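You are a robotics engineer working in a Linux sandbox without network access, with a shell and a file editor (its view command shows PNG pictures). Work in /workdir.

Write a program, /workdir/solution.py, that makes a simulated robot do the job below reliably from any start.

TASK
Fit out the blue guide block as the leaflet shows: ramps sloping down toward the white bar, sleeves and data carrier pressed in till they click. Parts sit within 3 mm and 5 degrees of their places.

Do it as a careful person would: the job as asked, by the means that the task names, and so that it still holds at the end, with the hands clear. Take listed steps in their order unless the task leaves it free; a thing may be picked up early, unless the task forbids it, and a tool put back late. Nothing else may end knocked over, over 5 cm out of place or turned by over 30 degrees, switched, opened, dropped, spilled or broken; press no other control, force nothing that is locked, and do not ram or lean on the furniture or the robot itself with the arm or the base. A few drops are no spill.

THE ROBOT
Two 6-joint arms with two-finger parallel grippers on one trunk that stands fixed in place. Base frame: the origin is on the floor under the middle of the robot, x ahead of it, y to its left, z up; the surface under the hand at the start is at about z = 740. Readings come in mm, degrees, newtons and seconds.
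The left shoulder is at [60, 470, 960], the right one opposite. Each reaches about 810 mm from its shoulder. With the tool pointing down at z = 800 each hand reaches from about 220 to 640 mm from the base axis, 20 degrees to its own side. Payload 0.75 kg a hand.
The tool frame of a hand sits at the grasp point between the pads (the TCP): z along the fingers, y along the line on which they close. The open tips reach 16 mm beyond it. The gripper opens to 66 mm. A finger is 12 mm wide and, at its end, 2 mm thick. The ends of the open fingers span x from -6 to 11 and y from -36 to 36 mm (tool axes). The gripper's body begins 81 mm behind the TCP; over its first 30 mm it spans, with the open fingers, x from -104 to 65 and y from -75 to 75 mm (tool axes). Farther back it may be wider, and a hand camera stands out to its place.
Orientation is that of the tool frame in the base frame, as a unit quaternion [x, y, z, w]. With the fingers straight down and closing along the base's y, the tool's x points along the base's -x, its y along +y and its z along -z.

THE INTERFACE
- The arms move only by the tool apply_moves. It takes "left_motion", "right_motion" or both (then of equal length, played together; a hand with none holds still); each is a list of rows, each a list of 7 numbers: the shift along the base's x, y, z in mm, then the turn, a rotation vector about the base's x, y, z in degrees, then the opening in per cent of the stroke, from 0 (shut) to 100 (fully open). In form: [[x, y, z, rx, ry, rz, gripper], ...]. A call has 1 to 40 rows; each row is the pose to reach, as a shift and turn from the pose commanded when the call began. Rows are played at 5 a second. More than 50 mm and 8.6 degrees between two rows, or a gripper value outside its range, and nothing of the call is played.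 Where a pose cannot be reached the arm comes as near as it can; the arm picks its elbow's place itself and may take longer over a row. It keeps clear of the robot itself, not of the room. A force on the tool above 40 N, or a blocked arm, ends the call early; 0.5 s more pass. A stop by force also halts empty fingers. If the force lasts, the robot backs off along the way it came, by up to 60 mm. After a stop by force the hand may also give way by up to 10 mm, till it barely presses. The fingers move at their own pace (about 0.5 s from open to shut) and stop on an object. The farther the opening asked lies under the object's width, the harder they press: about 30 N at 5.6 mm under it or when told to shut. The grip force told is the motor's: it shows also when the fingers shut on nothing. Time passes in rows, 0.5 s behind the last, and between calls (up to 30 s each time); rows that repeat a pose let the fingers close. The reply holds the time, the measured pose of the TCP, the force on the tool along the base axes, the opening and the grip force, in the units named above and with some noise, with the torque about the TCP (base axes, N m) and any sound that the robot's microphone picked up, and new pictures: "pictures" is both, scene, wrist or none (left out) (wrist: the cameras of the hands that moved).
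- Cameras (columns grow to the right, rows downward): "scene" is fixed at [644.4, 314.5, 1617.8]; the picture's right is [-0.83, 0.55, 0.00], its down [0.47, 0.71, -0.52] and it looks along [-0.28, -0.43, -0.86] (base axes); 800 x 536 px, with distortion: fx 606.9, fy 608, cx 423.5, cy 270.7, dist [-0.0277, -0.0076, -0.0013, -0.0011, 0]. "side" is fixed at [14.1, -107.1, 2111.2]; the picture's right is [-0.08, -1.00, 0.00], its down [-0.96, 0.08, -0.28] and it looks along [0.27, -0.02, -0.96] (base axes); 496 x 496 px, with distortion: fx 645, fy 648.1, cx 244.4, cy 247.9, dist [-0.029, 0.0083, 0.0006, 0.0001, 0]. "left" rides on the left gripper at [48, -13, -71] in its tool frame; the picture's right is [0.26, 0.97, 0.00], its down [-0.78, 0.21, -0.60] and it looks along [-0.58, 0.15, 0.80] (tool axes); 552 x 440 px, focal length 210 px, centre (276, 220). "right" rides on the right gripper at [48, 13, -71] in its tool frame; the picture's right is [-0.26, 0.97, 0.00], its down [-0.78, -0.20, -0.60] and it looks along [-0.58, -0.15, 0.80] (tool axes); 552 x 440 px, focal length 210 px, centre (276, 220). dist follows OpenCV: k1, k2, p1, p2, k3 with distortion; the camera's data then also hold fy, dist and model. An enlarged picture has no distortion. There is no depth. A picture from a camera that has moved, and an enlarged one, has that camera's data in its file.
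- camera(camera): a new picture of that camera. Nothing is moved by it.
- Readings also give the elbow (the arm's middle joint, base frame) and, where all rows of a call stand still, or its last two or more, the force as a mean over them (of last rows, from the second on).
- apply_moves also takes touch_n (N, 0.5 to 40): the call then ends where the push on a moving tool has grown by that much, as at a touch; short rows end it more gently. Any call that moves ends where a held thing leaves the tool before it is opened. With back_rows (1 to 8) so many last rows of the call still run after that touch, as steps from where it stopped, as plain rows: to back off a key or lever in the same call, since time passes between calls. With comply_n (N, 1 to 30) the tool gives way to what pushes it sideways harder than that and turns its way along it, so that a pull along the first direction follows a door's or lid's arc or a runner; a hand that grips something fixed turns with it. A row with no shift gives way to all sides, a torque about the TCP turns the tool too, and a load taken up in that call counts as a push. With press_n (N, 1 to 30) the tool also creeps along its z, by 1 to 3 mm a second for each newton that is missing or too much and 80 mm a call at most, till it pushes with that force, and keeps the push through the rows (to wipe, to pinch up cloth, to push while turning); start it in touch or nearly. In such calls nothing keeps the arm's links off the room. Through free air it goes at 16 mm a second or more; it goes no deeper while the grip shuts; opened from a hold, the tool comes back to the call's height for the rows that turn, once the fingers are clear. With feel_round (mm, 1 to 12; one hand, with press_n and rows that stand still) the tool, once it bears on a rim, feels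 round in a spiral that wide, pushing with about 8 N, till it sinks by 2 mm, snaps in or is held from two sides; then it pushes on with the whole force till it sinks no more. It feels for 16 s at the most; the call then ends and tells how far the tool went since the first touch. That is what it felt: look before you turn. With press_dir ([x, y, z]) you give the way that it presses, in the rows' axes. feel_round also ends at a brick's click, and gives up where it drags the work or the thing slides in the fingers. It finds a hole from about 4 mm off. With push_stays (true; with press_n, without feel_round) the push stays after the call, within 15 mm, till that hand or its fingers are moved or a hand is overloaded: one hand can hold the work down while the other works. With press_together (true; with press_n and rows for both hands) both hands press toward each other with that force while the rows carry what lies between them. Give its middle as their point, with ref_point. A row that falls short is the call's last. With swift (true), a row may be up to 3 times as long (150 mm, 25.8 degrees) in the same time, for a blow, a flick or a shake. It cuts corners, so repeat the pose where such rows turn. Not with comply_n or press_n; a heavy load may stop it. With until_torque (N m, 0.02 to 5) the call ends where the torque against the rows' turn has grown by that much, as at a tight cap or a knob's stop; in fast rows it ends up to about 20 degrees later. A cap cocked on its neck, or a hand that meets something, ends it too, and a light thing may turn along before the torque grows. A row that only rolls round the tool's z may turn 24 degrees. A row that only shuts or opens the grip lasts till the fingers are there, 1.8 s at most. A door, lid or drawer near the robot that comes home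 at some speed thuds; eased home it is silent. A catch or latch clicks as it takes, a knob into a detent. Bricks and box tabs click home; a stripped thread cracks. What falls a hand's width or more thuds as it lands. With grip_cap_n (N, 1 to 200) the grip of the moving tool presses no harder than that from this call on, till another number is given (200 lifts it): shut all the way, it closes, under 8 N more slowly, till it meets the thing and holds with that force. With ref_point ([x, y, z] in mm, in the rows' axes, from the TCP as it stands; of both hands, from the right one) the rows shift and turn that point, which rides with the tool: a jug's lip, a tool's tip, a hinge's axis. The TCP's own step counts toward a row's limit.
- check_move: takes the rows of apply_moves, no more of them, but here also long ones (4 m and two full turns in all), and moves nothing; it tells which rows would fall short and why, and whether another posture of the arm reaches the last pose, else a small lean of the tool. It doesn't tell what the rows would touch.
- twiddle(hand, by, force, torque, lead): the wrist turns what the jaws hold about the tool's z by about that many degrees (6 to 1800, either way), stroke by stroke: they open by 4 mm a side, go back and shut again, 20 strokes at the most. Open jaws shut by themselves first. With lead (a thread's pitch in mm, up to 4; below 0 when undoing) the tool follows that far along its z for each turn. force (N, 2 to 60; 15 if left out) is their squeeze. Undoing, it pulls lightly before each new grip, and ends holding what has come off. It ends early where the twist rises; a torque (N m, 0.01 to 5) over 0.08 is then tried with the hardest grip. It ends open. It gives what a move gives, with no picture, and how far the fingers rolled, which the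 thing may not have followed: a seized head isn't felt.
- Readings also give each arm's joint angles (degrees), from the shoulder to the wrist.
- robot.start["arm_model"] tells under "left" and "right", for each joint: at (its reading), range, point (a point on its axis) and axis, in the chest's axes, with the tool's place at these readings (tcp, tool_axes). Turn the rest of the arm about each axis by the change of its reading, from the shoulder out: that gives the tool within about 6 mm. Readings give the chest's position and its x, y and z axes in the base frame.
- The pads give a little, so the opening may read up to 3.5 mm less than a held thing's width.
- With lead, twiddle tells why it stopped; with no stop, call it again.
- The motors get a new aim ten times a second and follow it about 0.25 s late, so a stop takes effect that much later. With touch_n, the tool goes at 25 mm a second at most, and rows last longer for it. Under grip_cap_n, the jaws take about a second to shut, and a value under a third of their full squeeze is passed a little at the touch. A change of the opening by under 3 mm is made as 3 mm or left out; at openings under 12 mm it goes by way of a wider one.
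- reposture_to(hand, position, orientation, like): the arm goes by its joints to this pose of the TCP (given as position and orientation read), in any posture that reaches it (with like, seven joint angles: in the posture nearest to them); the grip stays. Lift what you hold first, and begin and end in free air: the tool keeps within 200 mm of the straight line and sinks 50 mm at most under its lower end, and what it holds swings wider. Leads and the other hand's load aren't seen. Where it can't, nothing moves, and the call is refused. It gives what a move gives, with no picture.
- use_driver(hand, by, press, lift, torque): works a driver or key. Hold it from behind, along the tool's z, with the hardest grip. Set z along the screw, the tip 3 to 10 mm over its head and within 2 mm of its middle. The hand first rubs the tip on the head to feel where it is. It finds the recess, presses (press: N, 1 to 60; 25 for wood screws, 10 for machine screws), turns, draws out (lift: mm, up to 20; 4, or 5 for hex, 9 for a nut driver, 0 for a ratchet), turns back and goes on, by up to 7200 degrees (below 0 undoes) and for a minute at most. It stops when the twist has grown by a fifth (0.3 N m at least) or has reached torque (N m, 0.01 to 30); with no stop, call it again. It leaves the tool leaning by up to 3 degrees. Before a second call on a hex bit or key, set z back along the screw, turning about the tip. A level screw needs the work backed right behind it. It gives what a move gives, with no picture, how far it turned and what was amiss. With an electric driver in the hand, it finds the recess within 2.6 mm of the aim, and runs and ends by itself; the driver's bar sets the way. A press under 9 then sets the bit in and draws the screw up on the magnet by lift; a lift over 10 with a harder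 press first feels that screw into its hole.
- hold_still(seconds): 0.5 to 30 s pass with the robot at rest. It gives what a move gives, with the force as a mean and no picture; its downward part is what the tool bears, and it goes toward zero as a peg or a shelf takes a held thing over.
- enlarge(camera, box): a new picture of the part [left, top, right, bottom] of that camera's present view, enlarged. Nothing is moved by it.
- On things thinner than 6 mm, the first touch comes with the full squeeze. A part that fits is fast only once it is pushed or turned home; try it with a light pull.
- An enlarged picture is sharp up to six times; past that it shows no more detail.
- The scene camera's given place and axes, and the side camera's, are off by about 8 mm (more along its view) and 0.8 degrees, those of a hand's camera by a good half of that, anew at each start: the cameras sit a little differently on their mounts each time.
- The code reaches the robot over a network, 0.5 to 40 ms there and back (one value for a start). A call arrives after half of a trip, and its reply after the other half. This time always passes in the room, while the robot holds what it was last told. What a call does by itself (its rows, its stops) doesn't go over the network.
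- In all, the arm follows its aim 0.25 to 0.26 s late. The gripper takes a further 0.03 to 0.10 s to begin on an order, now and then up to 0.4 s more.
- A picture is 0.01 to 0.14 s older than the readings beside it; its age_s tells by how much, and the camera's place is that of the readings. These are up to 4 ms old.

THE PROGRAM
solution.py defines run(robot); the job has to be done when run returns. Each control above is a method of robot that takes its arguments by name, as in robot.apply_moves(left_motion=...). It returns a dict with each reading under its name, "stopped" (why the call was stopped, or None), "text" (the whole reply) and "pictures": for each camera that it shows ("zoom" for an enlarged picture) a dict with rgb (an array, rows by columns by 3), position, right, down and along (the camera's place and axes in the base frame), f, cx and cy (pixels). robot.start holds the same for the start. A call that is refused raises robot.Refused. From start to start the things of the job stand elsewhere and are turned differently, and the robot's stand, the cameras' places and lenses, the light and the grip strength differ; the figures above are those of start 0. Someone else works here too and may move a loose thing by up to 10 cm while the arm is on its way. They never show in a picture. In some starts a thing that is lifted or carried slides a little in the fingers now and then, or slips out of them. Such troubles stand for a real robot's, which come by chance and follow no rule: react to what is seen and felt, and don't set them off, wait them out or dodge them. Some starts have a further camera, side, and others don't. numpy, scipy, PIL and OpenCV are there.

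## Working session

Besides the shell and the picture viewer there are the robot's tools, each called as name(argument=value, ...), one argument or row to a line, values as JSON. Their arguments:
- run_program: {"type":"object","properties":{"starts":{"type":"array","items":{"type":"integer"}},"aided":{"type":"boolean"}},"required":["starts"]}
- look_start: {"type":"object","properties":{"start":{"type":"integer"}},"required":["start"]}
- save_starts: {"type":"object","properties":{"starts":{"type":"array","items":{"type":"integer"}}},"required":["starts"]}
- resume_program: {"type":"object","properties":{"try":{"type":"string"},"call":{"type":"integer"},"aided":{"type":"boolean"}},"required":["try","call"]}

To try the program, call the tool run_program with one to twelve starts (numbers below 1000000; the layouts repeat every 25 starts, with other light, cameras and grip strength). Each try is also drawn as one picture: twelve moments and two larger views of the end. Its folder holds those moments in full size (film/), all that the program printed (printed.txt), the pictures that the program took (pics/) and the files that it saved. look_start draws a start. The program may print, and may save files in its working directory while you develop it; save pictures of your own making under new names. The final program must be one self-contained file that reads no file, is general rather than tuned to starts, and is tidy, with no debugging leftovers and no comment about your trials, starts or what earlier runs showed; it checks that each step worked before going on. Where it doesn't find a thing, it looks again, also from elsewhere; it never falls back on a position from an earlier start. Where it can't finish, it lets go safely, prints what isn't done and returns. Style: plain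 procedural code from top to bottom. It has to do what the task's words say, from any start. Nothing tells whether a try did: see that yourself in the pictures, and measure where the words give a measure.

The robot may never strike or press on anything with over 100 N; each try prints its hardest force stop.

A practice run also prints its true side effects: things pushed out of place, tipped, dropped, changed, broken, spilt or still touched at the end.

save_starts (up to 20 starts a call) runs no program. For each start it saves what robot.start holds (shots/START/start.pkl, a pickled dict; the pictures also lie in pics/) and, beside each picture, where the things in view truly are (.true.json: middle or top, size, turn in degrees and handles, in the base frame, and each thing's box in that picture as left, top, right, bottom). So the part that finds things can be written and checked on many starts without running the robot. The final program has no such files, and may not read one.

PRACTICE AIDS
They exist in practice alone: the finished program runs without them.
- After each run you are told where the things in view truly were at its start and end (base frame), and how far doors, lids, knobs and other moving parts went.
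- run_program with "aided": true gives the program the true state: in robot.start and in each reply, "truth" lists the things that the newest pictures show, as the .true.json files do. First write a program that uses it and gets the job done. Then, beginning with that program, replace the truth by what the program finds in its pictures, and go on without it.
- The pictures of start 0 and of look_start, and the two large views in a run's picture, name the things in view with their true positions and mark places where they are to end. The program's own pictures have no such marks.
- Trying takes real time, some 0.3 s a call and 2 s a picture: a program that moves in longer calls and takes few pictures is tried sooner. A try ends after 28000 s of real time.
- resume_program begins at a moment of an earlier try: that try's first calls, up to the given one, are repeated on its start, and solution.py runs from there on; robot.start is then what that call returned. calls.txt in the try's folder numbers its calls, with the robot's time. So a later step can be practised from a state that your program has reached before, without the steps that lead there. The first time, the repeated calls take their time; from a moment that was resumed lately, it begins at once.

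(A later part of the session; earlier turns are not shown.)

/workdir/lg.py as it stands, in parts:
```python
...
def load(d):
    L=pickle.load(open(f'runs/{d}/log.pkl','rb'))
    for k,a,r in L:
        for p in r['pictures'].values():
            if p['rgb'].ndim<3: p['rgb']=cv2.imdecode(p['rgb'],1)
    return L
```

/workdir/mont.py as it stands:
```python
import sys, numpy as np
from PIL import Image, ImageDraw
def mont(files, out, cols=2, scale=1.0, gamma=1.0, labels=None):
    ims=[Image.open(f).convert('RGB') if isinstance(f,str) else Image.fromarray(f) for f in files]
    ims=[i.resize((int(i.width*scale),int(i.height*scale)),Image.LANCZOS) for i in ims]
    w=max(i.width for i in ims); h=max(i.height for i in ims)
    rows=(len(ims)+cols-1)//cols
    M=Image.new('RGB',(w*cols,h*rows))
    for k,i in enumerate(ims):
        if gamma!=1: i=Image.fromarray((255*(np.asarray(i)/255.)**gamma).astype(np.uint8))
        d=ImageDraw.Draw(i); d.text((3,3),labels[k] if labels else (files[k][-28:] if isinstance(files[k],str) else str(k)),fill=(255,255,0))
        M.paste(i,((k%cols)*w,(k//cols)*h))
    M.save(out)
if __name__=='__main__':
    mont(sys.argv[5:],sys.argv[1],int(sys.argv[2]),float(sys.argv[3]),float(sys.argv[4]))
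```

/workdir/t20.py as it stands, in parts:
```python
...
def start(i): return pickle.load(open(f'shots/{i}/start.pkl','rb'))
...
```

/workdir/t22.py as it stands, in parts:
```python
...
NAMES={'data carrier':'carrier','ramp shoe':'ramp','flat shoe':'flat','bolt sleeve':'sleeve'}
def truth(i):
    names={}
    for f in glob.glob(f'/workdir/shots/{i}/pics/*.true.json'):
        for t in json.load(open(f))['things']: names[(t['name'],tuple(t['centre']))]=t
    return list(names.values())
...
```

```bash
cd /workdir && cat src/f_plan.py src/g_move.py
```

```text
# ---------------------------------------------------------------- room for the hand
# An obstacle is a convex piece, given by its planes in the base frame.

SCENE = {"parts": [], "fixtures": {}, "shunned": []}
TIP = np.array([3.1, 0.0, 16.0])
HAND_PIECES = [box(-25, 25, -75, 75, -115, -81), box(28, 66, -28, 28, -95, -58),
               box(-104, -25, -30, 30, -150, -92), box(-40, 40, -45, 45, -240, -115)]
BLOCK_BULK = box(-195, 195, -85, 85, TABLE_Z - BLOCK_Z, 0)
STAND_BULK = box(-300, 185, -610, 610, 700, 835)
FIXTURE_BULK = {"leaflet": prism(210, (-97, 0), (97, 0), (42, 265), (35, 265)), "plate": box(-50, 50, -50, 50, 0, 10)}
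PART_BULK = {"carrier": np.vstack([ring(19, z, 8) for z in (0, 22)]), "ramp": box(-23.5, 23.5, -8.5, 8.5, 0, 38),
             "flat": box(-23.5, 23.5, -8.5, 8.5, 0, 38), "sleeve": np.vstack([ring(12.7, z, 8) for z in (0, 27)])}
TABLE_AND_WALLS = [np.array([[0, 0, 1, -TABLE_Z]]), np.array([[0, 1, 0, 700.0]]), np.array([[-1, 0, 0, 870.0]])]


def surface_points(corners, spacing):
    points = [corners]
    for a, b, c in corners[ConvexHull(corners).simplices]:
        n = int(np.linalg.norm([b - a, c - a, c - b], axis=1).max() / spacing * 2) + 1
        points += [[a + (b - a) * i / n + (c - a) * j / n for i in range(n + 1) for j in range(n + 1 - i)]]
    points = np.vstack(points)
    first = np.unique((points / spacing).round(), axis=0, return_index=True)[1]
    return points[np.union1d(first, np.arange(len(corners)))]


def hand_points():
    """Points on the shut hand, each with the side to which it goes when the fingers open."""
    finger = surface_points(FINGER_CORNERS, 12)
    body = np.vstack([surface_points(piece, spacing) for piece, spacing in zip(HAND_PIECES, (32, 24, 32, 70))])
    return np.vstack([np.c_[points * [1, side or 1, 1], np.full(len(points), side)]
                      for points, side in ((finger, -1), (finger, 1), (body, 0))])


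HAND_POINTS = hand_points()


def obstacles_but(part=None):
    things = [(block_pose(), BLOCK_BULK), (np.eye(4), STAND_BULK)]
    things += [(T, FIXTURE_BULK[name]) for name, T in SCENE["fixtures"].items()]
    things += [(other["pose"], PART_BULK[other["kind"]]) for other in SCENE["parts"] if other is not part]
    return TABLE_AND_WALLS + [hull_planes(carry(T, corners)) for T, corners in things]


def clearances(tools, openings, obstacles, load=np.zeros((0, 3))):
    """For each tool pose and each obstacle the room between them, less an allowance that grows from the tips back."""
    local = np.vstack([HAND_POINTS, np.c_[load, np.zeros(len(load))]])
    allowance = np.clip(1 + .05 * (TIP[2] - local[:, 2]), 1, 8).astype(np.float32)
    frames = np.concatenate([tools[:, :3, :3], tools[:, :3, 1:2] * np.reshape(openings, (-1, 1, 1)) / 2], axis=2)
    points = (frames @ local.T + tools[:, :3, 3:]).astype(np.float32)
    room = np.full((len(tools), len(obstacles)), 60.0)
    for i, planes in enumerate(obstacles):
        planes = planes.astype(np.float32)
        near = (carry(np.eye(4), tools[:, :3, 3] - 80 * tools[:, :3, 2]) @ planes[:, :3].T + planes[:, 3]).max(1) < 200
        room[near, i] = ((planes[:, :3] @ points[near] + planes[:, 3:]).max(1) - allowance).min(1)
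    return room


def strain(hand, tools, openings, obstacles):
    """How awkward each of these tool poses is to work in: by lean, joint limits and lack of room."""
    margin = np.minimum(joint_margin(joints_for(hand, tools)), joint_margin(joints_for(hand, raised(tools, 40))))
    lean = np.degrees(np.arccos(np.clip(-tools[:, 2, 2], -1, 1)))
    cost = (lean / 30) ** 2 + 3 * np.maximum(0, 1 - margin / 20) ** 2
    usable = (margin > 2) & (lean < 61) & (abs(tools[:, 2, 1]) < .2)
    room = clearances(tools[usable], np.broadcast_to(openings, len(tools))[usable], obstacles)
    cost[usable] += np.where(room < 0, np.inf, 1.5 * np.maximum(0, 1 - room / 10) ** 2).sum(1)
    for other_hand, T in SCENE["shunned"]:
        alike = (np.linalg.norm(tools[:, :3, 3] - T[:3, 3], axis=1) < 20) & (abs(tools[:, :3, 1] @ T[:3, 1]) > .9)
        cost += (other_hand == hand) * alike * (1 + 2 * ((tools[:, :3, :3] * T[:3, :3]).sum((1, 2)) > 2.85))
    return np.where(usable, cost, np.inf)


# ---------------------------------------------------------------- choosing grips and routes

SPARE_OPENING = 12.0
ROUND = ("carrier", "sleeve")


def grips(*pinches):
    """Tool poses in a part's frame, and the widths held. A pinch is: closing axis, middle, width."""
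    frames = {"y": np.eye(3), "x": turn("z", 90), "z": turn("x", 90)}
    found = [(pose(frames[axis] @ turn("y", angle) @ turn("z", flip), middle) @ shift(*(5 * UP - TIP)), width)
             for axis, middle, width in pinches for flip in ((0, 180) if len(pinches) > 1 else (0,))
             for angle in np.arange(0, 360, 7.5)]
    return np.array([tool for tool, _ in found]), np.array([width for _, width in found], float)


def resting(kind, *rotations):
    """The poses in which a part rests on the plane z = 0, with its middle over the origin."""
    corners = SHAPES[kind]["corners"]
    middle = corners[:, 2].max() / 2 * UP
    return [pose(R, -(R @ middle) * [1, 1, 0] - (corners @ R[2]).min() * UP) for R in rotations]


GRIPS = {"carrier": grips(("y", (0, 0, 17.5), 36)), "sleeve": grips(("y", (0, 0, 22.5), 24)),
         "ramp": grips(("y", (2, 0, 28), 17), ("x", (0, 0, 25.5), 47), ("z", (12, 0, 19), 38)),
         "flat": grips(("y", (0, 0, 29), 17), ("x", (0, 0, 29), 47), ("z", (0, 0, 19), 38))}
SPINS = {kind: np.array([pose(turn("z", a)) for a in np.arange(0, 360, step)])
         for kind, step in (("carrier", 15), ("sleeve", 15), ("ramp", 360), ("flat", 180))}
RESTS = {"carrier": resting("carrier", np.eye(3), turn("y", 180), turn("y", 72.4)),
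         "sleeve": resting("sleeve", np.eye(3), turn("y", 180), turn("y", 75.2)),
         "flat": resting("flat", np.eye(3), turn("y", 180), turn("x", 90), turn("y", 90)),
         "ramp": resting("ramp", np.eye(3), turn("y", 199.1), turn("x", 90), turn("x", -90), turn("y", 90),
                         turn("y", -90))}
# How deep a part sits in the block, and how deep it is when the fingers let go.
SEAT_DEPTH = {"carrier": 12.0, "sleeve": 18.0, "ramp": 18.0, "flat": 18.0}
RELEASE_DEPTH = {"carrier": 8.0, "sleeve": 12.5, "ramp": 14.0, "flat": 15.0}
# Bare places on the block's top, where a part can stand while it changes hands or grips.
WAY_PLACES = [(x, y) for x in (-132, 132) for y in (-32, 0, 32)] + [(x, y) for x in (-22, 22) for y in (-54, 54)]


def hold_strains(kind, T, obstacles):
    """For each hand, spin and grip the strain of holding a part at T, and the tool's poses."""
    local, widths = GRIPS[kind]
    tools = (T @ SPINS[kind])[:, None] @ local
    openings = np.tile(widths, len(tools)) + SPARE_OPENING
    costs = [strain(hand, tools.reshape(-1, 4, 4), openings, obstacles) for hand in SIDE]
    return np.reshape(costs, (2,) + tools.shape[:2]), tools


def way_poses(kind, upright, obstacles):
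    """Poses on the block's top in which a part can be set down."""
    poses = []
    for rest in RESTS[kind][:1 if upright else None]:
        turns = [0] if kind in ROUND and abs(rest[2, 2]) > .99 else range(0, 360, 30)
        poses += [block_pose() @ pose(turn("z", a), (x, y, 0)) @ rest for x, y in WAY_PLACES for a in turns]
    outline = surface_points(PART_BULK[kind], 12)
    others = obstacles[len(TABLE_AND_WALLS) + 1:]
    return [T for T in poses
            if all((carry(T, outline) @ planes[:, :3].T + planes[:, 3]).max(1).min() > 6 for planes in others)]


def plan_route(part, goal):
    """The easiest way to get a part to the goal, perhaps setting it down once or twice on the way.

    Gives the hand, tool pose and width for taking it up, and the stops (pose, strain from there on).
    """
    kind, obstacles = part["kind"], obstacles_but(part)
    first, tools = hold_strains(kind, part["pose"], obstacles)
    stops = [goal] + way_poses(kind, part["pose"][2, 2] > .9, obstacles)
    costs = np.array([hold_strains(kind, raised(T, i > 0), obstacles)[0].min(1) for i, T in enumerate(stops)])
    onward = np.r_[0, np.full(len(stops) - 1, np.inf)]
    for _ in range(3):
        worth = (costs + onward[:, None, None]).min(0)
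        onward[1:] = (costs[1:] + worth).min((1, 2)) + 2
    total = first + (costs + onward[:, None, None]).min(0)[:, None]
    which, spin, grip = np.unravel_index(total.argmin(), total.shape)
    return {"cost": total.min(), "hand": list(SIDE)[which], "tool": tools[spin, grip], "width": GRIPS[kind][1][grip],
            "stops": np.array(stops), "onward": onward}


def choose_stop(hand, part, route):
    """The best of a route's stops for a part as it is held: its number, and the part's pose there."""
    poses = route["stops"][:, None] @ SPINS[part["kind"]]
    tools = raised(poses.reshape(-1, 4, 4) @ inverse(part["held"]), 1)
    costs = strain(hand, tools, route["width"] + SPARE_OPENING, obstacles_but(part)).reshape(poses.shape[:2])
    costs += route["onward"][:, None]
    stop, spin = np.unravel_index(costs.argmin(), costs.shape)
    return (stop, poses[stop, spin]) if np.isfinite(costs.min()) else (None, None)

# ---------------------------------------------------------------- moving
# "aim" is the pose last commanded; the soft joints come to rest "lag" away from it.

FULL_OPENING, TRAVEL_Z = 66.2, 880.0
SLOW_ENDING = (.6, .3, .12, .04, .015, .005, .002, 0)
SOUNDS = []


class Setback(Exception):
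    """A step did not go as planned."""


def note(reply):
    for hand in SIDE:
        ARM[hand].update(joints=read_joints(hand, reply), opening=reply[hand + "_gripper_width"],
                         force=np.array(reply[hand + "_ft_force"]))
    if reply.get("heard"):
        SOUNDS.append(str(reply["heard"]))
    return reply


def tool_now(hand):
    return tool_pose(hand, ARM[hand]["joints"])


def play(robot, hand, aims):
    """Command the tool through these poses."""
    arm = ARM[hand]
    while aims:
        count = (len(aims) - 1) % 16 + 1
        start = arm["aim"]
        rows = [np.r_[T[:3, 3] - start[:3, 3], rotation_vector(T[:3, :3] @ start[:3, :3].T), arm["grip"]].tolist()
                for T in aims[:count]]
        reply = note(robot.apply_moves(**{hand + "_motion": rows}))
        arm["aim"], aims = aims[count - 1], aims[count:]
        if reply["stopped"]:
            arm["aim"] = chain(hand, arm["joints"])[0]
            raise Setback(f"the {hand} arm was stopped: {reply['stopped']}")


def aims_along(path, stride=45.0):
    """Poses along a path (a function of 0 to 1), near enough to each other to be rows."""
    count = 1
    while True:
        poses = [path(s) for s in np.linspace(0, 1, count + 1)]
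        steps = np.array([gap(a, b) for a, b in zip(poses, poses[1:])])
        excess = max(np.linalg.norm(steps[:, :3], axis=1).max() / stride, np.linalg.norm(steps[:, 3:], axis=1).max() / 7)
        if excess <= 1:
            return poses[1:]
        count = max(count + 1, int(count * excess))


def straight(start, end, stride=45.0):
    way = gap(start, end)
    return aims_along(lambda s: start @ nudge(s * way), stride)


def aim_for(hand, tool):
    q = joints_for(hand, tool)
    if joint_margin(q) < -8:
        raise Setback(f"the {hand} arm does not reach")
    return chain(hand, q - ARM[hand]["lag"])[0]


def set_grip(robot, hand, opening):
    ARM[hand]["grip"] = float(np.clip(100 * opening / FULL_OPENING, 0, 100))
    play(robot, hand, [ARM[hand]["aim"]] * 2)


def load_of(hand):
    """The corners of what a hand holds, in the tool's frame."""
    part = ARM[hand]["holds"]
    return carry(part["held"], PART_BULK[part["kind"]]) if part else np.zeros((0, 3))


def aloft(hand, tool):
    """A tool pose raised to the height for travel, and drawn in where the arm is too short for that."""
    lowest = carry(tool, np.vstack([HAND_POINTS[:, :3], load_of(hand)]))[:, 2].min()
    high = raised(tool, max(0, TRAVEL_Z - lowest))
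    inward = unit((shoulder(hand) - high[:3, 3]) * [1, 1, 0])
    choices = np.array([shift(*(inward * d)) @ high for d in range(0, 100, 4)])
    return choices[np.argmax(joints_for(hand, choices)[:, 2] > LOWEST[2])]


def lift(robot, hand):
    """Straight up to the height for travel, gently at first."""
    start, here = ARM[hand]["aim"], tool_now(hand)
    way = aloft(hand, here)[:3, 3] - here[:3, 3]
    if way[2] > 15:
        freed = raised(start, min(way[2], 30))
        play(robot, hand, straight(start, freed, 15) + straight(freed, shift(*(way + 12 * UP)) @ start))


def travel(robot, hand, tool):
    """Go to above a tool pose, by the joints, arching up and inward as far as the things on the way ask."""
    lift(robot, hand)
    start, end = unchain(hand, ARM[hand]["aim"]), unchain(hand, aim_for(hand, aloft(hand, tool)))
    obstacles, best = obstacles_but(ARM[hand]["holds"]), None
    for shoulder_back, elbow_in in ((0, 0), (5, 0), (14, 10), (24, 22), (36, 36)):
        arch = np.array([0, -shoulder_back, elbow_in, 0, shoulder_back - elbow_in, 0])
        path = [np.clip(start + (end - start) * np.clip(1.4 * s - .2, 0, 1) + arch * min(1, 5 * s, 5 - 5 * s),
                        np.minimum(LOWEST, np.minimum(start, end)), np.maximum(HIGHEST, np.maximum(start, end)))
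                for s in np.linspace(0, 1, 21)]
        tools = np.array([tool_pose(hand, q + ARM[hand]["lag"]) for q in path])
        room = clearances(tools, ARM[hand]["opening"], obstacles, load_of(hand)).min(1)
        if best is None or room[2:-2].min() > best[0]:
            best = room[2:-2].min(), path if shoulder_back else [start, end]
        if best[0] > min(22, room[0] - 2, room[-1] - 2):
            break
    path = np.array(best[1])
    marks = np.linspace(0, 1, len(path))
    play(robot, hand, aims_along(lambda s: chain(hand, [np.interp(s, marks, q) for q in path.T])[0]))


def come_down(robot, hand, aim):
    """Reach an aim from above, each big joint turning the same way every time, so that friction acts the same."""
    arm, q = ARM[hand], unchain(hand, aim)
    if not np.isfinite(q).all():
        raise Setback(f"the {hand} arm does not reach")
    run_up = chain(hand, q - [0, 4.5, 1.2, 0, 0, 0])[2] - chain(hand, q)[2]
    across = turn("z", q[0])[:, 1]
    sway = (-2.4, 1.6, -.9, .4, 0, 0, 0, 0)
    aims = straight(arm["aim"], shift(*(run_up + 3.5 * across)) @ aim)
    play(robot, hand, aims + [shift(*(run_up * s + across * side)) @ aim for s, side in zip(SLOW_ENDING, sway)])
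    arm["lag"] = arm["joints"] - q


def miss_of(hand, tool, point):
    """How far a point that rides with the tool is from where it would be at this tool pose."""
    return carry(tool, point) - carry(tool_now(hand), point)


def line_up(robot, hand, tool, point, within):
    """Bring a point that rides with the tool to its place at this tool pose, to within so many mm sideways."""
    for attempt in range(5):
        miss, twist = miss_of(hand, tool, point), np.linalg.norm(gap(tool, tool_now(hand))[3:])
        print("     line_up", attempt, miss, twist.round(2)) #DEV
        if np.linalg.norm(miss[:2]) < within * (1 + attempt / 5) and abs(miss[2]) < 2.5 and twist < 1.5:
            return
        come_down(robot, hand, aim_for(hand, tool) if twist > 1 else shift(*miss) @ ARM[hand]["aim"])


def sink(robot, hand, tool, point):
    """Go straight on down to a tool pose. Gives how far above it the tool stays."""
    for _ in range(2):
        start, way = ARM[hand]["aim"], miss_of(hand, tool, point)
        steps = np.r_[np.linspace(0, .9, int(-way[2] / 5) + 2)[1:], .97, .99, .997, 1]
        play(robot, hand, [shift(*(way * s)) @ start for s in steps])
        short = -miss_of(hand, tool, point)[2]
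        print("     sink", way, miss_of(hand, tool, point), ARM[hand]["force"]) #DEV
        if short < 1.5:
            break
    return short


def facing(azimuth, tilt, roll):
    """The tool's axes when it points down, leans by tilt toward the azimuth and is rolled about its z."""
    return turn("z", azimuth) @ turn("y", 180 - tilt) @ turn("z", roll)


def pointing_at(hand, place, tilt, roll, distance):
    """The tool pose that points at a place from this far, leaning away from the shoulder."""
    return pose(facing(heading(place - shoulder(hand)), tilt, roll), place) @ shift(0, 0, -distance)


def park(robot, hand):
    spot = pointing_at(hand, np.array([290, 450 * SIDE[hand], 1030]), 0, 0, 0)
    if np.linalg.norm(gap(spot, tool_now(hand))[:3]) > 40:
        travel(robot, hand, spot)


def make_way(robot, hand):
    """Park the other arm, so that this one has the table to itself."""
    park(robot, "left" if hand == "right" else "right")


def take_over(robot):
    forget_all()
    note(robot.start)
    for camera, picture in robot.start["pictures"].items():
        LENSES[camera] = picture
    for hand, arm in ARM.items():
        arm.update(aim=chain(hand, arm["joints"])[0], lag=np.array([0, .3, .1, 0, 0, 0]), grip=100.0, holds=None)
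```

```bash
cd /workdir && cat src/j_job.py devlib.py exp2.py dv.py
```

```text
# ---------------------------------------------------------------- handling the parts

# The leaflet's steps: what goes where in the block.
STEPS = ([("carrier", (0, 0))] + [("ramp" if x < 0 else "flat", (x, y)) for x, y in POCKETS]
         + [("sleeve", hole) for hole in CORNER_HOLES])
JOINT_STIFFNESS = np.array([5.0, 1.75, 7.0, 1.5, 1.5, 1.5])  # N m per degree


def height_of(kind):
    return SHAPES[kind]["corners"][:, 2].max()


def middle_of(kind, T):
    return carry(T, height_of(kind) / 2 * UP)


def seat_pose(kind, place):
    return block_pose() @ shift(*place, -SEAT_DEPTH[kind])


def covers_in(view, but=None):
    """What may hide a part in a view: the fingers, the block and the other parts."""
    return (finger_covers(view) + [(block_pose(), [hull_planes(BLOCK_BULK)])]
            + [(part["pose"], SHAPES[part["kind"]]["hulls"]) for part in SCENE["parts"] if part is not but])


def measure(view, part, guess, spreads):
    """A part's pose in a view: by the first of the spreads, unless a wider one fits clearly better."""
    best, covers = None, covers_in(view, part)
    for spread in spreads:
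        found = fit_widely(view, SHAPES[part["kind"]], guess, spread, covers)
        if best is None or found["share"] > best["share"] + .1:
            best = found
        if best["share"] > .8:
            break
    print("     measure", part["kind"], gap(guess, best["pose"]), round(best["share"], 2), best["count"]) #DEV
    snap(part["kind"], view, [best]) #DEV
    return best["pose"] if best["share"] > .45 else None


def check_block(robot, hand, view):
    """Measure the block in a view of a hand, and let what is fitted in it follow."""
    KNOWN["doubt"][:3, :3] += np.diag([1, 1, .1])
    covers = [(part["pose"], SHAPES[part["kind"]]["hulls"]) for part in SCENE["parts"]]
    before = block_pose() #DEV
    found = see_block(view, covers)
    print("     block", found and (gap(before, block_pose())[[0, 1, 5]], gap(block_pose(), found["pose"]), round(found["share"], 2), found["count"])) #DEV
    if found is None:
        raise Setback("the block is not where it was")
    for part in SCENE["parts"]:
        if part["seat"]:
            part["pose"] = seat_pose(part["kind"], part["seat"])
    return found["pose"]


def take(robot, part, route):
    """Look at a part from close by, grip it and lift it."""
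    hand, kind, width = route["hand"], part["kind"], route["width"]
    grip = inverse(part["pose"]) @ route["tool"]
    sunk = carry(part["pose"], SHAPES[kind]["corners"])[:, 2].max() - carry(route["tool"], TIP)[2] + 3
    lookout = route["tool"] @ shift(0, 0, (sunk + 22) / route["tool"][2, 2])
    make_way(robot, hand)
    travel(robot, hand, lookout)
    set_grip(robot, hand, width + SPARE_OPENING)
    come_down(robot, hand, aim_for(hand, lookout))
    look(robot, hand) #DEV
    view = look_closer(robot, hand, middle_of(kind, part["pose"]), 2)
    seen = measure(view, part, part["pose"], ([3, 3, 1.5, .5, .5, 3 * (kind not in ROUND) + .1],))
    if seen is None:
        raise Setback(f"the {kind} is not where it was")
    part["pose"] = seen
    tool = seen @ grip
    line_up(robot, hand, raised(tool, sunk + 4), TIP, 1.0)
    if sink(robot, hand, tool, TIP) > 3:
        SCENE["shunned"].append((hand, tool))
        raise Setback(f"the fingers do not get down to the {kind}")
    set_grip(robot, hand, 0)
    print("     width", ARM[hand]["opening"]) #DEV
    if not width - 4.5 < ARM[hand]["opening"] < width + 1.5:
        SCENE["shunned"].append((hand, tool))
        raise Setback(f"the fingers have missed the {kind}")
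    part["held"] = inverse(tool_now(hand)) @ seen
    part["held"][1, 3] = inverse(grip)[1, 3]
    ARM[hand]["holds"] = part
    lift(robot, hand)


def measure_in_hand(robot, hand, part):
    kind, guess = part["kind"], tool_now(hand) @ part["held"]
    view = look_closer(robot, hand, middle_of(kind, guess), 2)
    spin = .1 if kind in ROUND else 1
    seen = measure(view, part, guess, ([1, 1, 1, 1, 2, spin], [3, 3, 3, 6, 6, spin]))
    if seen is None:
        raise Setback(f"the {kind} is not seen in the hand")
    part.update(pose=seen, held=inverse(tool_now(hand)) @ seen)


def put(robot, part, route):
    """Carry a held part to the best stop of its route and let it go there. Tells whether that was its seat."""
    hand, kind = route["hand"], part["kind"]
    stop, target = choose_stop(hand, part, route)
    if stop is None:
        raise Setback(f"there is no place to put the {kind} as it is held")
    local = inverse(block_pose()) @ target
    depth = BLOCK_Z - carry(target, SHAPES[kind]["corners"])[:, 2].min()
    print("   put", stop, local[:3, 3]) #DEV
    tool = target @ inverse(part["held"])
    travel(robot, hand, raised(tool, depth + 20))
    come_down(robot, hand, aim_for(hand, raised(tool, depth + 20)))
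    measure_in_hand(robot, hand, part)
    target = check_block(robot, hand, look(robot, hand)) @ local
    tool, foot = target @ inverse(part["held"]), part["held"][:3, 3]
    line_up(robot, hand, raised(tool, depth + 5), foot, .45 if stop == 0 else 2)
    if sink(robot, hand, tool, foot) > max(3, depth - 5):
        raise Setback(f"the {kind} does not go in")
    ARM[hand]["holds"] = None
    set_grip(robot, hand, route["width"] + SPARE_OPENING)
    part.update(pose=target, held=None)
    lift(robot, hand)
    return stop == 0


def check_seat(robot, hand, part, place):
    """How a part lies off its seat (a six-vector), seen by a hand that is above it."""
    kind = part["kind"]
    block = check_block(robot, hand, look(robot, hand))
    seat = block @ shift(*place, -SEAT_DEPTH[kind])
    view = look_closer(robot, hand, carry(seat, height_of(kind) * UP), 3)
    spin = .1 if kind in ROUND else 1
    seen = measure(view, part, seat, ([.5, .5, 1.5, 1, 1, spin], [1, 1, 6, 4, 4, spin]))
    if seen is None:
        raise Setback(f"the {kind} is not seen in its place")
    part["pose"] = seen
    return gap(seat, seen)


def push(robot, hand, point, forces):
    """Push straight down with a point of the tool, harder and harder till it clicks, and ease off again.

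    Each soft joint is aimed as far ahead as it will bend under its share of the force.
    """
    start, heard = ARM[hand]["aim"], len(SOUNDS)
    q, place = unchain(hand, start), carry(tool_now(hand), point)
    levers = slopes(lambda joints: carry(chain(hand, joints)[0], point), ARM[hand]["joints"], range(6))[2]
    bending = -np.degrees(levers) / 1000 / JOINT_STIFFNESS
    for before, force in zip([0] + forces, forces):
        play(robot, hand, [chain(hand, q + bending * f)[0] for f in np.linspace(before, force, 5)[1:]])
        drift = carry(tool_now(hand), point) - place
        print("     push", force, drift, ARM[hand]["force"], ARM[hand]["joints"] - unchain(hand, ARM[hand]["aim"]), SOUNDS[heard:]) #DEV
        if "snap" in " ".join(SOUNDS[heard:]) or np.linalg.norm(drift[:2]) > 6:
            break
    play(robot, hand, [chain(hand, q + bending * f)[0] for f in np.linspace(force, -3, 7)[1:]])
    return "snap" in " ".join(SOUNDS[heard:])


def press(robot, part, forces):
    """Set the fingertips on a part's top and push it down. Gives the hand, and whether it clicked."""
    top = carry(part["pose"], height_of(part["kind"]) * UP)
    choices = []
    for hand in SIDE:
        outward = heading(top - shoulder(hand))
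        for tilt, roll in [(0, r) for r in range(-150, 180, 30)] + [(t, r) for t in range(10, 55, 5) for r in (0, 180)]:
            R = facing(outward, tilt, roll)
            point = TIP + [-5.1 * np.sign(R[2, 0].round(3)), 0, 0]
            tool = pose(R, top - R @ point)
            cost = strain(hand, raised(tool, 1)[None], 14, obstacles_but(part))[0]
            detour = abs(joints_for(hand, tool) - ARM[hand]["joints"]).sum() / 300
            choices.append((np.nan_to_num(cost + detour, nan=np.inf), hand, tool, point))
    cost, hand, tool, point = min(choices, key=lambda choice: choice[0])
    print("   press", hand, round(cost, 2), round(angle_between(tool[:3, 2], -UP)), joints_for(hand, tool)) #DEV
    if cost > 1e6:
        raise Setback(f"no hand gets at the top of the {part['kind']}")
    make_way(robot, hand)
    travel(robot, hand, raised(tool, 15))
    set_grip(robot, hand, 14)
    come_down(robot, hand, aim_for(hand, raised(tool, 15)))
    line_up(robot, hand, raised(tool, 5), point, .8)
    sink(robot, hand, tool, point)
    clicked = push(robot, hand, point, forces)
    set_grip(robot, hand, 50)
    lift(robot, hand)
    return hand, clicked
import pickle, traceback, time
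np.set_printoptions(precision=2,suppress=True,linewidth=200)
LOG=[]
class Spy:
    def __init__(s,robot): s.r=robot; s.start=robot.start; s.Refused=robot.Refused; s.truth=robot.start.get('truth'); s.rec('start',{},robot.start)
    def rec(s,name,kw,r):
        d={k:v for k,v in r.items() if k!='pictures'}
        d['pictures']={c:{k:(v if k!='rgb' else cv2.imencode('.png',v)[1]) for k,v in p.items()} for c,p in r.get('pictures',{}).items()}
        d['known']=dict(KNOWN); d['known']={k:v.copy() for k,v in KNOWN.items()} if d['pictures'] else None
        if 'truth' in r and r['truth']: s.truth=r['truth']
        LOG.append((name,kw,d))
    def __getattr__(s,name):
        def call(**kw):
            r=getattr(s.r,name)(**kw); s.rec(name,kw,r)
            if 'text' in r:
                extra=[l for l in r['text'].split('\n') if not l.startswith(('left_','right_','clock','chest','head','left joints','right joints'))] if name not in('enlarge','camera') else []
                if r.get('stopped') or extra: print('   #',len(LOG)-1,name,r.get('stopped'),extra)
            return r
        return call
def show(view,fits,k=1,gamma=.7):
    im=cv2.resize((255*(view['rgb']/255.)**gamma).astype(np.uint8),None,fx=k,fy=k,interpolation=cv2.INTER_CUBIC)
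    for f in fits:
        if not f or 'dbg' not in f: continue
        for u,c in zip((f['dbg'][0]+.5)*k-.5,f['dbg'][4]): cv2.circle(im,(int(u[0]*8),int(u[1]*8)),7,(int(255*(1-c)),int(255*c),0),-1,cv2.LINE_AA,3)
    return im
def snap(name,view,fits): cv2.imwrite(f'dbg_{len(LOG)-1:03d}_{name}.jpg',show(view,fits)[...,::-1])
def run(robot):
    try: main(Spy(robot))
    except Exception as e: traceback.print_exc()
    pickle.dump(LOG,open('log.pkl','wb')); print('calls',len(LOG),'pics',sum(bool(l[2]['pictures']) for l in LOG),'cpu',round(time.process_time()),'clock',[l[2]['clock'] for l in LOG if 'clock' in l[2]][-1])
NAMES={'data carrier':'carrier','ramp shoe':'ramp','flat shoe':'flat','bolt sleeve':'sleeve'}
def calib(robot,h):
    X=block_pose()[:3,3]+[-20,60*SIDE[h],0]
    for back,tilt,roll in((190,25,0),(150,15,70),(110,35,-60),(110,15,-140),(130,40,20),(100,15,0)):
        T=pointing_at(h,X,tilt,roll*SIDE[h],back)
        if joint_margin(joints_for(h,T))<0: print('skip'); continue
        travel(robot,h,T); v=look(robot,h); f=see_block(v); print('cal',h,f and (f['count'],f['share'].round(2)))
def truths(robot):
    out=[]
    for c in('scene','side'):
        if c in LENSES: robot.camera(camera=c); out+=[t for t in robot.truth if not any(t['name']==o['name'] and t['centre']==o['centre'] for o in out)]
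    return out
def report(robot,kind,X):
    TH=truths(robot); b=[t for t in TH if t['name']=='guide block'][0]; B=pose(turn('z',b['yaw']),[*b['centre'][:2],825])
    ts=[t for t in TH if NAMES.get(t['name'])==kind]
    if ts: t=min(ts,key=lambda t:np.linalg.norm(np.array(t['centre'][:2])-X[:2])); print('   TRUE',carry(inverse(B),t['centre']),t['foot_top_z'],t['tilt'],t['yaw']-b['yaw'],'block',b['centre'],b['yaw'])
def main(robot):
    take_over(robot); TH=robot.start['truth']; b=[t for t in TH if t['name']=='guide block'][0]; reset_block(*b['centre'][:2],b['yaw'])
    for h in SIDE: park(robot,h)
    TH=TH+[t for t in truths(robot) if not any(t['name']==o['name'] and t['centre']==o['centre'] for o in TH)]
    for t in TH:
        if t['name']=='leaflet': SCENE['fixtures']['leaflet']=pose(turn('z',t['yaw']+90),[*t['centre'][:2],740])
    print(SCENE['fixtures'].keys())
    for h in SIDE: make_way(robot,h); calib(robot,h)
    off=shift(*(block_pose()[:2,3]-b['centre'][:2]),0)
    SCENE['parts']=[dict(kind=NAMES[t['name']],pose=off@pose(turn('z',t['yaw']),[*t['centre'][:2],t['foot_top_z'][0]]),held=None,seat=None) for t in TH if t['name'] in NAMES]
    for kind,place in STEPS:
        print('STEP',kind,place,len(LOG))
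        try:
            part=min([p for p in SCENE['parts'] if p['kind']==kind and not p['seat']],key=lambda p:np.linalg.norm(p['pose'][:3,3]-seat_pose(kind,place)[:3,3]))
            for leg in range(3):
                t0=time.process_time(); route=plan_route(part,raised(seat_pose(kind,place),SEAT_DEPTH[kind]-RELEASE_DEPTH[kind])); h=route['hand']
                print('   take',h,round(route['cost'],2),part['pose'][:3,3],'tilt',round(angle_between(route['tool'][:3,2],-UP)),'cam',route['tool'][2,0].round(2),route['width'],joints_for(h,route['tool']),round(time.process_time()-t0,1))
                take(robot,part,route)
                if put(robot,part,route): break
            print('   seat',check_seat(robot,h,part,place)); report(robot,kind,part['pose'][:3,3])
            if kind in ROUND:
                h,c=press(robot,part,[10,15,20,25,30]); print('   clicked',c,'seat',check_seat(robot,h,part,place)); report(robot,kind,part['pose'][:3,3])
            part['seat']=place
        except Setback as e:
            print('SETBACK',e); part['seat']=place
            for h in SIDE: ARM[h]['holds']=None; set_grip(robot,h,min(66,ARM[h]['opening']+12)); lift(robot,h)
    for h in SIDE: park(robot,h)
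import pickle, json, glob, time
import kin
from lg import load
from mont import mont
for f in sorted(glob.glob('/workdir/src/[a-y]_*.py')): exec(compile(open(f).read(),f,'exec'))
np.set_printoptions(precision=2,suppress=True,linewidth=200)
def show(view,fits,k=1,gamma=.7,crop=None):
    im=cv2.resize((255*(view['rgb']/255.)**gamma).astype(np.uint8),None,fx=k,fy=k,interpolation=cv2.INTER_CUBIC); allu=[]
    for f in fits:
        if not f or 'dbg' not in f: continue
        for u,c in zip((f['dbg'][0]+.5)*k-.5,f['dbg'][4]):
            cv2.circle(im,(int(u[0]*8),int(u[1]*8)),7,(int(255*(1-c)),int(255*c),0),-1,cv2.LINE_AA,3); allu.append(u)
    if crop and allu:
        c=np.mean(allu,0); im=cv2.getRectSubPix(im,(crop,crop),(float(c[0]),float(c[1])))
    return im
def truthB(r):
    th=[t for t in r['truth'] if t['name']=='guide block'][0]; return pose(turn('z',th['yaw']),[*th['centre'][:2],825])
def setarm(r):
    for h in SIDE: ARM[h].update(joints=read_joints(h,r),opening=r[h+'_gripper_width'])
def views(run,which=None):
    """call index -> (view, reply of last move); sets KNOWN as it was"""
    L=load(run); out={}; cam=None
    for i,(k,kw,r) in enumerate(L):
        if 'left_position' in r: last=r
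        if r['pictures'] and r.get('known') and (which is None or i in which):
            KNOWN.update(r['known']); setarm(last)
            for c,p in r['pictures'].items(): out[i]=as_view(kw['camera'] if c=='zoom' else c,p); out[i]['known']=r['known']
    return L,out
def magnify(v,X,half,k,gamma=.7):
    c=np.round(pixels(v,X)[0]).astype(int)-half; im=cv2.warpAffine(v['rgb'],np.array([[k,0,(-c[0]+.5)*k-.5],[0,k,(-c[1]+.5)*k-.5]],float),(2*half*k,2*half*k),flags=cv2.INTER_CUBIC)
    im=(255*(im/255.)**gamma).astype(np.uint8)
    def dots(P,col=(255,0,0)):
        for u in (pixels(v,P)[0]-c+.5)*k-.5: cv2.circle(im,(int(u[0]*8),int(u[1]*8)),9,col,-1,cv2.LINE_AA,3)
    return im,dots
```

```bash
cd /workdir && cat t22.py t23.py t24.py lg.py mont.py t20.py; ls shots/0 shots/0/pics runs runs/011_start4 | head -100
```

```text
from dv import *
import t20
NAMES={'data carrier':'carrier','ramp shoe':'ramp','flat shoe':'flat','bolt sleeve':'sleeve'}
def truth(i):
    names={}
    for f in glob.glob(f'/workdir/shots/{i}/pics/*.true.json'):
        for t in json.load(open(f))['things']: names[(t['name'],tuple(t['centre']))]=t
    return list(names.values())
if __name__=='__main__':
  print(len(HAND_POINTS))
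  for i in(4,6,11,12,5):
    forget_all(); TH=truth(i); b=[t for t in TH if t['name']=='guide block'][0]; reset_block(*b['centre'][:2],b['yaw']); SCENE['fixtures']={}
    for t in TH:
        if t['name']=='leaflet': SCENE['fixtures']['leaflet']=pose(turn('z',t['yaw']+90),[*t['centre'][:2],740])
    SCENE['parts']=[dict(kind=NAMES[t['name']],pose=pose(turn('z',t['yaw']),[*t['centre'][:2],t['foot_top_z'][0]]),held=None,seat=None) for t in TH if t['name'] in NAMES]
    print('start',i)
    for kind,place in STEPS:
        part=min([p for p in SCENE['parts'] if p['kind']==kind and not p['seat']],key=lambda p:np.linalg.norm(p['pose'][:3,3]-seat_pose(kind,place)[:3,3])); out=f'{kind:8}{part["pose"][:2,3]} '
        for leg in range(3):
            t0=time.time(); route=plan_route(part,raised(seat_pose(kind,place),SEAT_DEPTH[kind]-RELEASE_DEPTH[kind])); h=route['hand']
            if not np.isfinite(route['cost']): out+='NONE'; break
            part['held']=inverse(route['tool'])@part['pose']; stop,T=choose_stop(h,part,route); part['pose']=T
            out+=f"| {h} c{route['cost']:.1f} t{angle_between(route['tool'][:3,2],-UP):.0f} w{route['width']:.0f} ->{stop} {time.time()-t0:.1f}s "
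            if stop==0: break
        part['seat']=place; part['pose']=seat_pose(kind,place); print(out)
from t22 import *
def setup(i):
    forget_all(); TH=truth(i); b=[t for t in TH if t['name']=='guide block'][0]; reset_block(*b['centre'][:2],b['yaw']); SCENE['fixtures']={}
    for t in TH:
        if t['name']=='leaflet': SCENE['fixtures']['leaflet']=pose(turn('z',t['yaw']+90),[*t['centre'][:2],740])
    SCENE['parts']=[dict(kind=NAMES[t['name']],pose=pose(turn('z',t['yaw']),[*t['centre'][:2],t['foot_top_z'][0]]),held=None,seat=None) for t in TH if t['name'] in NAMES]
def top():
    im=np.full((500,600,3),255,np.uint8)
    for pl,T,c in [(BLOCK_BULK,block_pose(),(0,0,255))]+[(FIXTURE_BULK[k],T,(255,0,0)) for k,T in SCENE['fixtures'].items()]+[(PART_BULK[p['kind']],p['pose'],(0,0,0)) for p in SCENE['parts']]:
        P=carry(T,pl); uv=np.c_[300-P[:,1],800-P[:,0]].astype(np.int32); cv2.polylines(im,[cv2.convexHull(uv)],True,c,1)
    return im
if __name__=='__main__':
  ims=[]
  for i,xy in((6,(658,101)),(11,(547,35)),(12,(535,19))):
    setup(i); ims.append(top()); part=min(SCENE['parts'],key=lambda p:np.linalg.norm(p['pose'][:2,3]-xy)); ob=obstacles_but(part)
    tools=((part['pose']@SPINS['flat'])[:1,None]@GRIPS['flat'][0])[0]; w=GRIPS['flat'][1]; print('start',i,(inverse(block_pose())@part['pose'])[:2,3],heading((inverse(block_pose())@part['pose'])[:,0]))
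    for T,wi in zip(tools,w):
        lean=angle_between(T[:3,2],-UP)
        if lean>61 or abs(T[2,1])>.2: continue
        for h in SIDE:
            m=min(joint_margin(joints_for(h,T)),joint_margin(joints_for(h,raised(T,40))))
            if m>-5:
                r=clearances(T[None],wi+12,ob)[0]
                if r.min()>-16: print('  ',h,wi,'lean',round(lean),'dir',round(heading(T[:3,2])),'cam',T[2,0].round(2),'m',m.round(),'room',r.argmin(),r.min().round(1))
  mont(ims,'my/a.png',3,1)
from dv import *
import sys
from scipy.spatial.transform import Rotation as Ro
def aims(run):
    L=load(run); A={h:chain(h,read_joints(h,L[0][2]))[0] for h in SIDE}; out=[]
    for i,(k,kw,r) in enumerate(L):
        if k=='apply_moves':
            h='left' if 'left_motion' in kw else 'right'; rows=np.array(kw[h+'_motion']); w=rows[-1]
            A[h]=pose(Ro.from_rotvec(w[3:6],degrees=True).as_matrix()@A[h][:3,:3],A[h][:3,3]+w[:3])
            q=read_joints(h,r); out.append((i,h,rows,A[h].copy(),q,r))
    return L,out
if __name__=='__main__':
  L,O=aims(sys.argv[1]); t=0
  for i,h,rows,A,q,r in O:
    T=chain(h,q)[0]; dt=r['clock']-t; t=r['clock']
    if int(sys.argv[2])<=i<=int(sys.argv[3]): print(i,h[0],len(rows),f'{dt:.1f}',q-unchain(h,A),T[:3,3]-A[:3,3],rotation_vector(T[:3,:3]@A[:3,:3].T),np.array(r[h+'_ft_force']))
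import pickle, cv2, numpy as np
def load(d):
    L=pickle.load(open(f'runs/{d}/log.pkl','rb'))
    for k,a,r in L:
        for p in r['pictures'].values():
            if p['rgb'].ndim<3: p['rgb']=cv2.imdecode(p['rgb'],1)
    return L
import sys, numpy as np
from PIL import Image, ImageDraw
def mont(files, out, cols=2, scale=1.0, gamma=1.0, labels=None):
    ims=[Image.open(f).convert('RGB') if isinstance(f,str) else Image.fromarray(f) for f in files]
    ims=[i.resize((int(i.width*scale),int(i.height*scale)),Image.LANCZOS) for i in ims]
    w=max(i.width for i in ims); h=max(i.height for i in ims)
    rows=(len(ims)+cols-1)//cols
    M=Image.new('RGB',(w*cols,h*rows))
    for k,i in enumerate(ims):
        if gamma!=1: i=Image.fromarray((255*(np.asarray(i)/255.)**gamma).astype(np.uint8))
        d=ImageDraw.Draw(i); d.text((3,3),labels[k] if labels else (files[k][-28:] if isinstance(files[k],str) else str(k)),fill=(255,255,0))
        M.paste(i,((k%cols)*w,(k//cols)*h))
    M.save(out)
if __name__=='__main__':
    mont(sys.argv[5:],sys.argv[1],int(sys.argv[2]),float(sys.argv[3]),float(sys.argv[4]))
from dv import *
import sys
def start(i): return pickle.load(open(f'shots/{i}/start.pkl','rb'))
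def rect(p,z,x0=0,x1=1000,y0=-800,y1=800,s=3.):
    X,Y=np.meshgrid(np.arange(x1,x0,-s),np.arange(y1,y0,-s),indexing='ij'); P=np.stack([X,Y,0*X+z],-1)
    L=carry(inverse(given_eye(p)),P.reshape(-1,3)); K=np.array([[p['f'],0,p['cx']],[0,p.get('fy',p['f']),p['cy']],[0,0,1]])
    uv=cv2.projectPoints(L,np.zeros(3),np.zeros(3),K,np.array(p.get('dist',[0]*5),float))[0].reshape(*X.shape,2).astype(np.float32)
    im=cv2.remap(p['rgb'],uv[...,0],uv[...,1],cv2.INTER_LINEAR); im=(255*(im/255.)**.6).astype(np.uint8)
    for x in(200,600): im[int((x1-x)/s),::3]=(255,0,0)
    for y in(-600,0,600): im[::3,int((y1-y)/s)]=(255,0,0)
    return im
if __name__=='__main__':
    ims=[];lab=[]
    for i in(1,2,3,4,5,6,7,9,10,12):
        ims.append(rect(start(i)['pictures']['scene'],740)); lab.append(f'{i} z740')
    for i in(1,10): ims.append(rect(start(i)['pictures']['scene'],833)); lab.append(f'{i} z833')
    mont(ims,'my/a.png',3,1,labels=lab); print(start(1)['pictures']['scene'].keys())
runs:
002_start0
003_start0
004_start0
004_start10
004_start3
005_start0
005_start10
005_start3
006_start5
007_start2
008_start2
009_start2
010_start2
011_start4

runs/011_start4:
calls.txt
dbg_084_carrier.jpg
dbg_092_carrier.jpg
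dbg_103_carrier.jpg
dbg_116_carrier.jpg
dbg_124_ramp.jpg
dbg_132_ramp.jpg
dbg_148_ramp.jpg
dbg_157_ramp.jpg
dbg_166_ramp.jpg
dbg_174_flat.jpg
dbg_183_flat.jpg
dbg_194_flat.jpg
dbg_201_flat.jpg
dbg_211_flat.jpg
dbg_219_flat.jpg
dbg_229_flat.jpg
dbg_241_flat.jpg
dbg_248_flat.jpg
dbg_256_sleeve.jpg
dbg_266_sleeve.jpg
dbg_273_sleeve.jpg
dbg_289_sleeve.jpg
dbg_296_sleeve.jpg
dbg_303_sleeve.jpg
dbg_313_sleeve.jpg
dbg_329_sleeve.jpg
dbg_337_sleeve.jpg
dbg_344_sleeve.jpg
dbg_354_sleeve.jpg
dbg_369_sleeve.jpg
dbg_377_sleeve.jpg
dbg_385_sleeve.jpg
film
film.png
log.pkl
pics
printed.txt
solution.py

shots/0:
pics
start.pkl

shots/0/pics:
000_left.json
000_left.png
000_left.true.json
000_right.json
000_right.png
000_right.true.json
000_scene.json
000_scene.png
000_scene.true.json
000_side.json
000_side.png
000_side.true.json
```

View /workdir/start0/pics/000_scene.png

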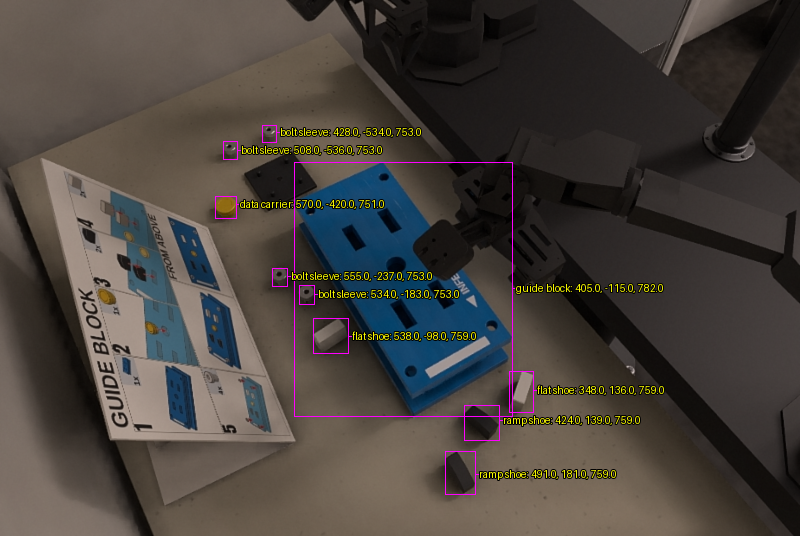

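```bash
cd /workdir && export OMP_NUM_THREADS=1 && mkdir -p old/src2 && cp src/* old/src2/ && python - <<'E'
import pickle,json,glob
s=pickle.load(open('shots/0/start.pkl','rb'))
for j in s['arm_model']['left']['joints'] if isinstance(s['arm_model']['left'],dict) and 'joints' in s['arm_model']['left'] else [s['arm_model']['left']]: print(j)
from t22 import *
for i in range(13):
    TH=truth(i); print(i,[ (t['name'][:4],int(t['centre'][0]),int(t['centre'][1]),int(t['yaw'])) for t in sorted(TH,key=lambda t:t['name']) if t['name'] in NAMES or t['name'] in('guide block','leaflet')])
E
```

```text
{'at': [55.71, 35.03, 0.0, 52.46, 0.02, 93.41, 55.66], 'range': [[-175.0, 175.0], [-104.0, 70.0], [0.0, 0.0], [2.0, 178.0], [-175.0, 175.0], [-105.0, 126.0], [-175.0, 175.0]], 'point': [[60.0, 470.0, -48.0], [60.0, 470.0, 0.0], [60.0, 470.0, 0.0], [184.5, 287.4, 211.5], [297.1, 122.4, 220.2], [353.3, 39.8, 224.6], [352.4, 41.2, 119.9]], 'axis': [[0.0, 0.0, -1.0], [0.8262, 0.5634, 0.0], [0.0, 0.0, 0.0], [0.8262, 0.5634, 0.0], [-0.5629, 0.8254, -0.0437], [0.8262, 0.5634, -0.0004], [0.0092, -0.0127, 0.9999]], 'slides': [False, False, False, False, False, False, False], 'tcp': [351.6, 42.4, 24.9], 'tool_axes': [[-1.0, 0.0, 0.0084], [0.0001, 0.9999, 0.0127], [-0.0084, 0.0127, -0.9999]]}
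0 [('bolt', 555, -237, 68), ('bolt', 534, -183, 58), ('bolt', 508, -536, 171), ('bolt', 428, -534, 131), ('data', 570, -420, 78), ('flat', 538, -98, 3), ('flat', 348, 136, 35), ('guid', 405, -115, -93), ('ramp', 424, 139, 102), ('ramp', 491, 181, -93)]
1 [('bolt', 438, -446, 64), ('bolt', 335, -380, -176), ('bolt', 604, -515, -11), ('bolt', 527, -300, -144), ('data', 543, -528, -3), ('flat', 457, 306, -73), ('flat', 382, 134, 30), ('guid', 369, -116, -86), ('ramp', 626, 171, 44), ('ramp', 449, 175, -83)]
2 [('bolt', 659, -336, 65), ('bolt', 587, -370, 177), ('bolt', 366, -336, -148), ('bolt', 566, -468, 99), ('data', 303, -322, -18), ('flat', 564, 272, -42), ('flat', 502, 333, 156), ('guid', 478, -102, -89), ('ramp', 579, 141, -9), ('ramp', 401, 217, -57)]
3 [('bolt', 559, -127, 15), ('bolt', 447, -436, 53), ('bolt', 609, -255, -152), ('bolt', 369, -371, 109), ('data', 309, -325, 39), ('flat', 471, 227, -157), ('flat', 531, 295, -5), ('guid', 440, -58, -90), ('ramp', 495, 399, -59), ('ramp', 541, 242, -63)]
4 [('bolt', 325, -363, 88), ('bolt', 519, -466, 157), ('bolt', 329, -409, -166), ('bolt', 535, -262, -2), ('data', 544, -128, 10), ('flat', 549, 204, -95), ('flat', 556, 111, -137), ('guid', 376, -104, -82), ('leaf', 692, -195, -92), ('ramp', 332, 281, -10), ('ramp', 443, 153, -97)]
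5 [('bolt', 696, -367, -176), ('bolt', 607, -381, -24), ('bolt', 394, -402, 29), ('bolt', 330, -354, 156), ('data', 536, -493, 43), ('flat', 431, 167, 119), ('flat', 386, 254, -75), ('guid', 435, -97, -72), ('ramp', 335, 420, 46), ('ramp', 435, 246, -98)]
6 [('bolt', 468, -553, -51), ('bolt', 548, -465, 19), ('bolt', 336, -293, 11), ('bolt', 603, -441, -27), ('data', 630, -356, -32), ('flat', 658, 101, -151), ('flat', 309, 206, 10), ('guid', 495, -99, -102), ('leaf', 771, -148, -91), ('ramp', 332, 146, 88), ('ramp', 574, 152, -44)]
7 [('bolt', 639, -365, 178), ('bolt', 641, -304, -136), ('bolt', 276, -188, -112), ('bolt', 622, -224, -166), ('data', 289, -362, -166), ('flat', 542, 325, -41), ('flat', 356, 326, -18), ('guid', 441, -56, -91), ('ramp', 359, 263, -116), ('ramp', 525, 238, -82)]
8 [('bolt', 594, 50, 164), ('bolt', 404, -509, -109), ('bolt', 412, -357, -101), ('bolt', 576, -303, -90), ('data', 622, -419, -127), ('flat', 294, 310, -179), ('flat', 376, 247, -139), ('guid', 409, -100, -74), ('ramp', 598, 115, 49), ('ramp', 492, 156, -75)]
9 [('bolt', 423, -347, 61), ('bolt', 427, -478, -25), ('bolt', 734, -280, -2), ('bolt', 325, -363, 157), ('data', 615, -85, -45), ('flat', 698, 240, -117), ('flat', 407, 258, -155), ('guid', 415, -79, -71), ('ramp', 337, 272, 115), ('ramp', 582, 232, -110)]
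10 [('bolt', 287, -447, 151), ('bolt', 284, -322, 39), ('bolt', 448, -370, 70), ('bolt', 336, -355, 28), ('data', 547, -421, 166), ('flat', 642, 87, -165), ('flat', 347, 228, 159), ('guid', 410, -73, 113), ('ramp', 500, 265, 70), ('ramp', 427, 208, -78)]
11 [('bolt', 536, -327, 91), ('bolt', 285, -278, -23), ('bolt', 230, -74, -65), ('bolt', 512, -560, 109), ('data', 534, -382, -158), ('flat', 547, 35, 41), ('flat', 307, 127, -162), ('guid', 410, -120, -90), ('leaf', 720, -101, -89), ('ramp', 395, 118, -85), ('ramp', 418, 185, -58)]
12 [('bolt', 353, -431, -114), ('bolt', 524, -192, -54), ('bolt', 599, -305, -167), ('bolt', 293, -441, 72), ('data', 606, -479, 10), ('flat', 535, 19, 20), ('flat', 561, 124, -89), ('guid', 386, -136, -96), ('leaf', 729, -40, -100), ('ramp', 410, 165, -116), ('ramp', 459, 151, -78)]
```

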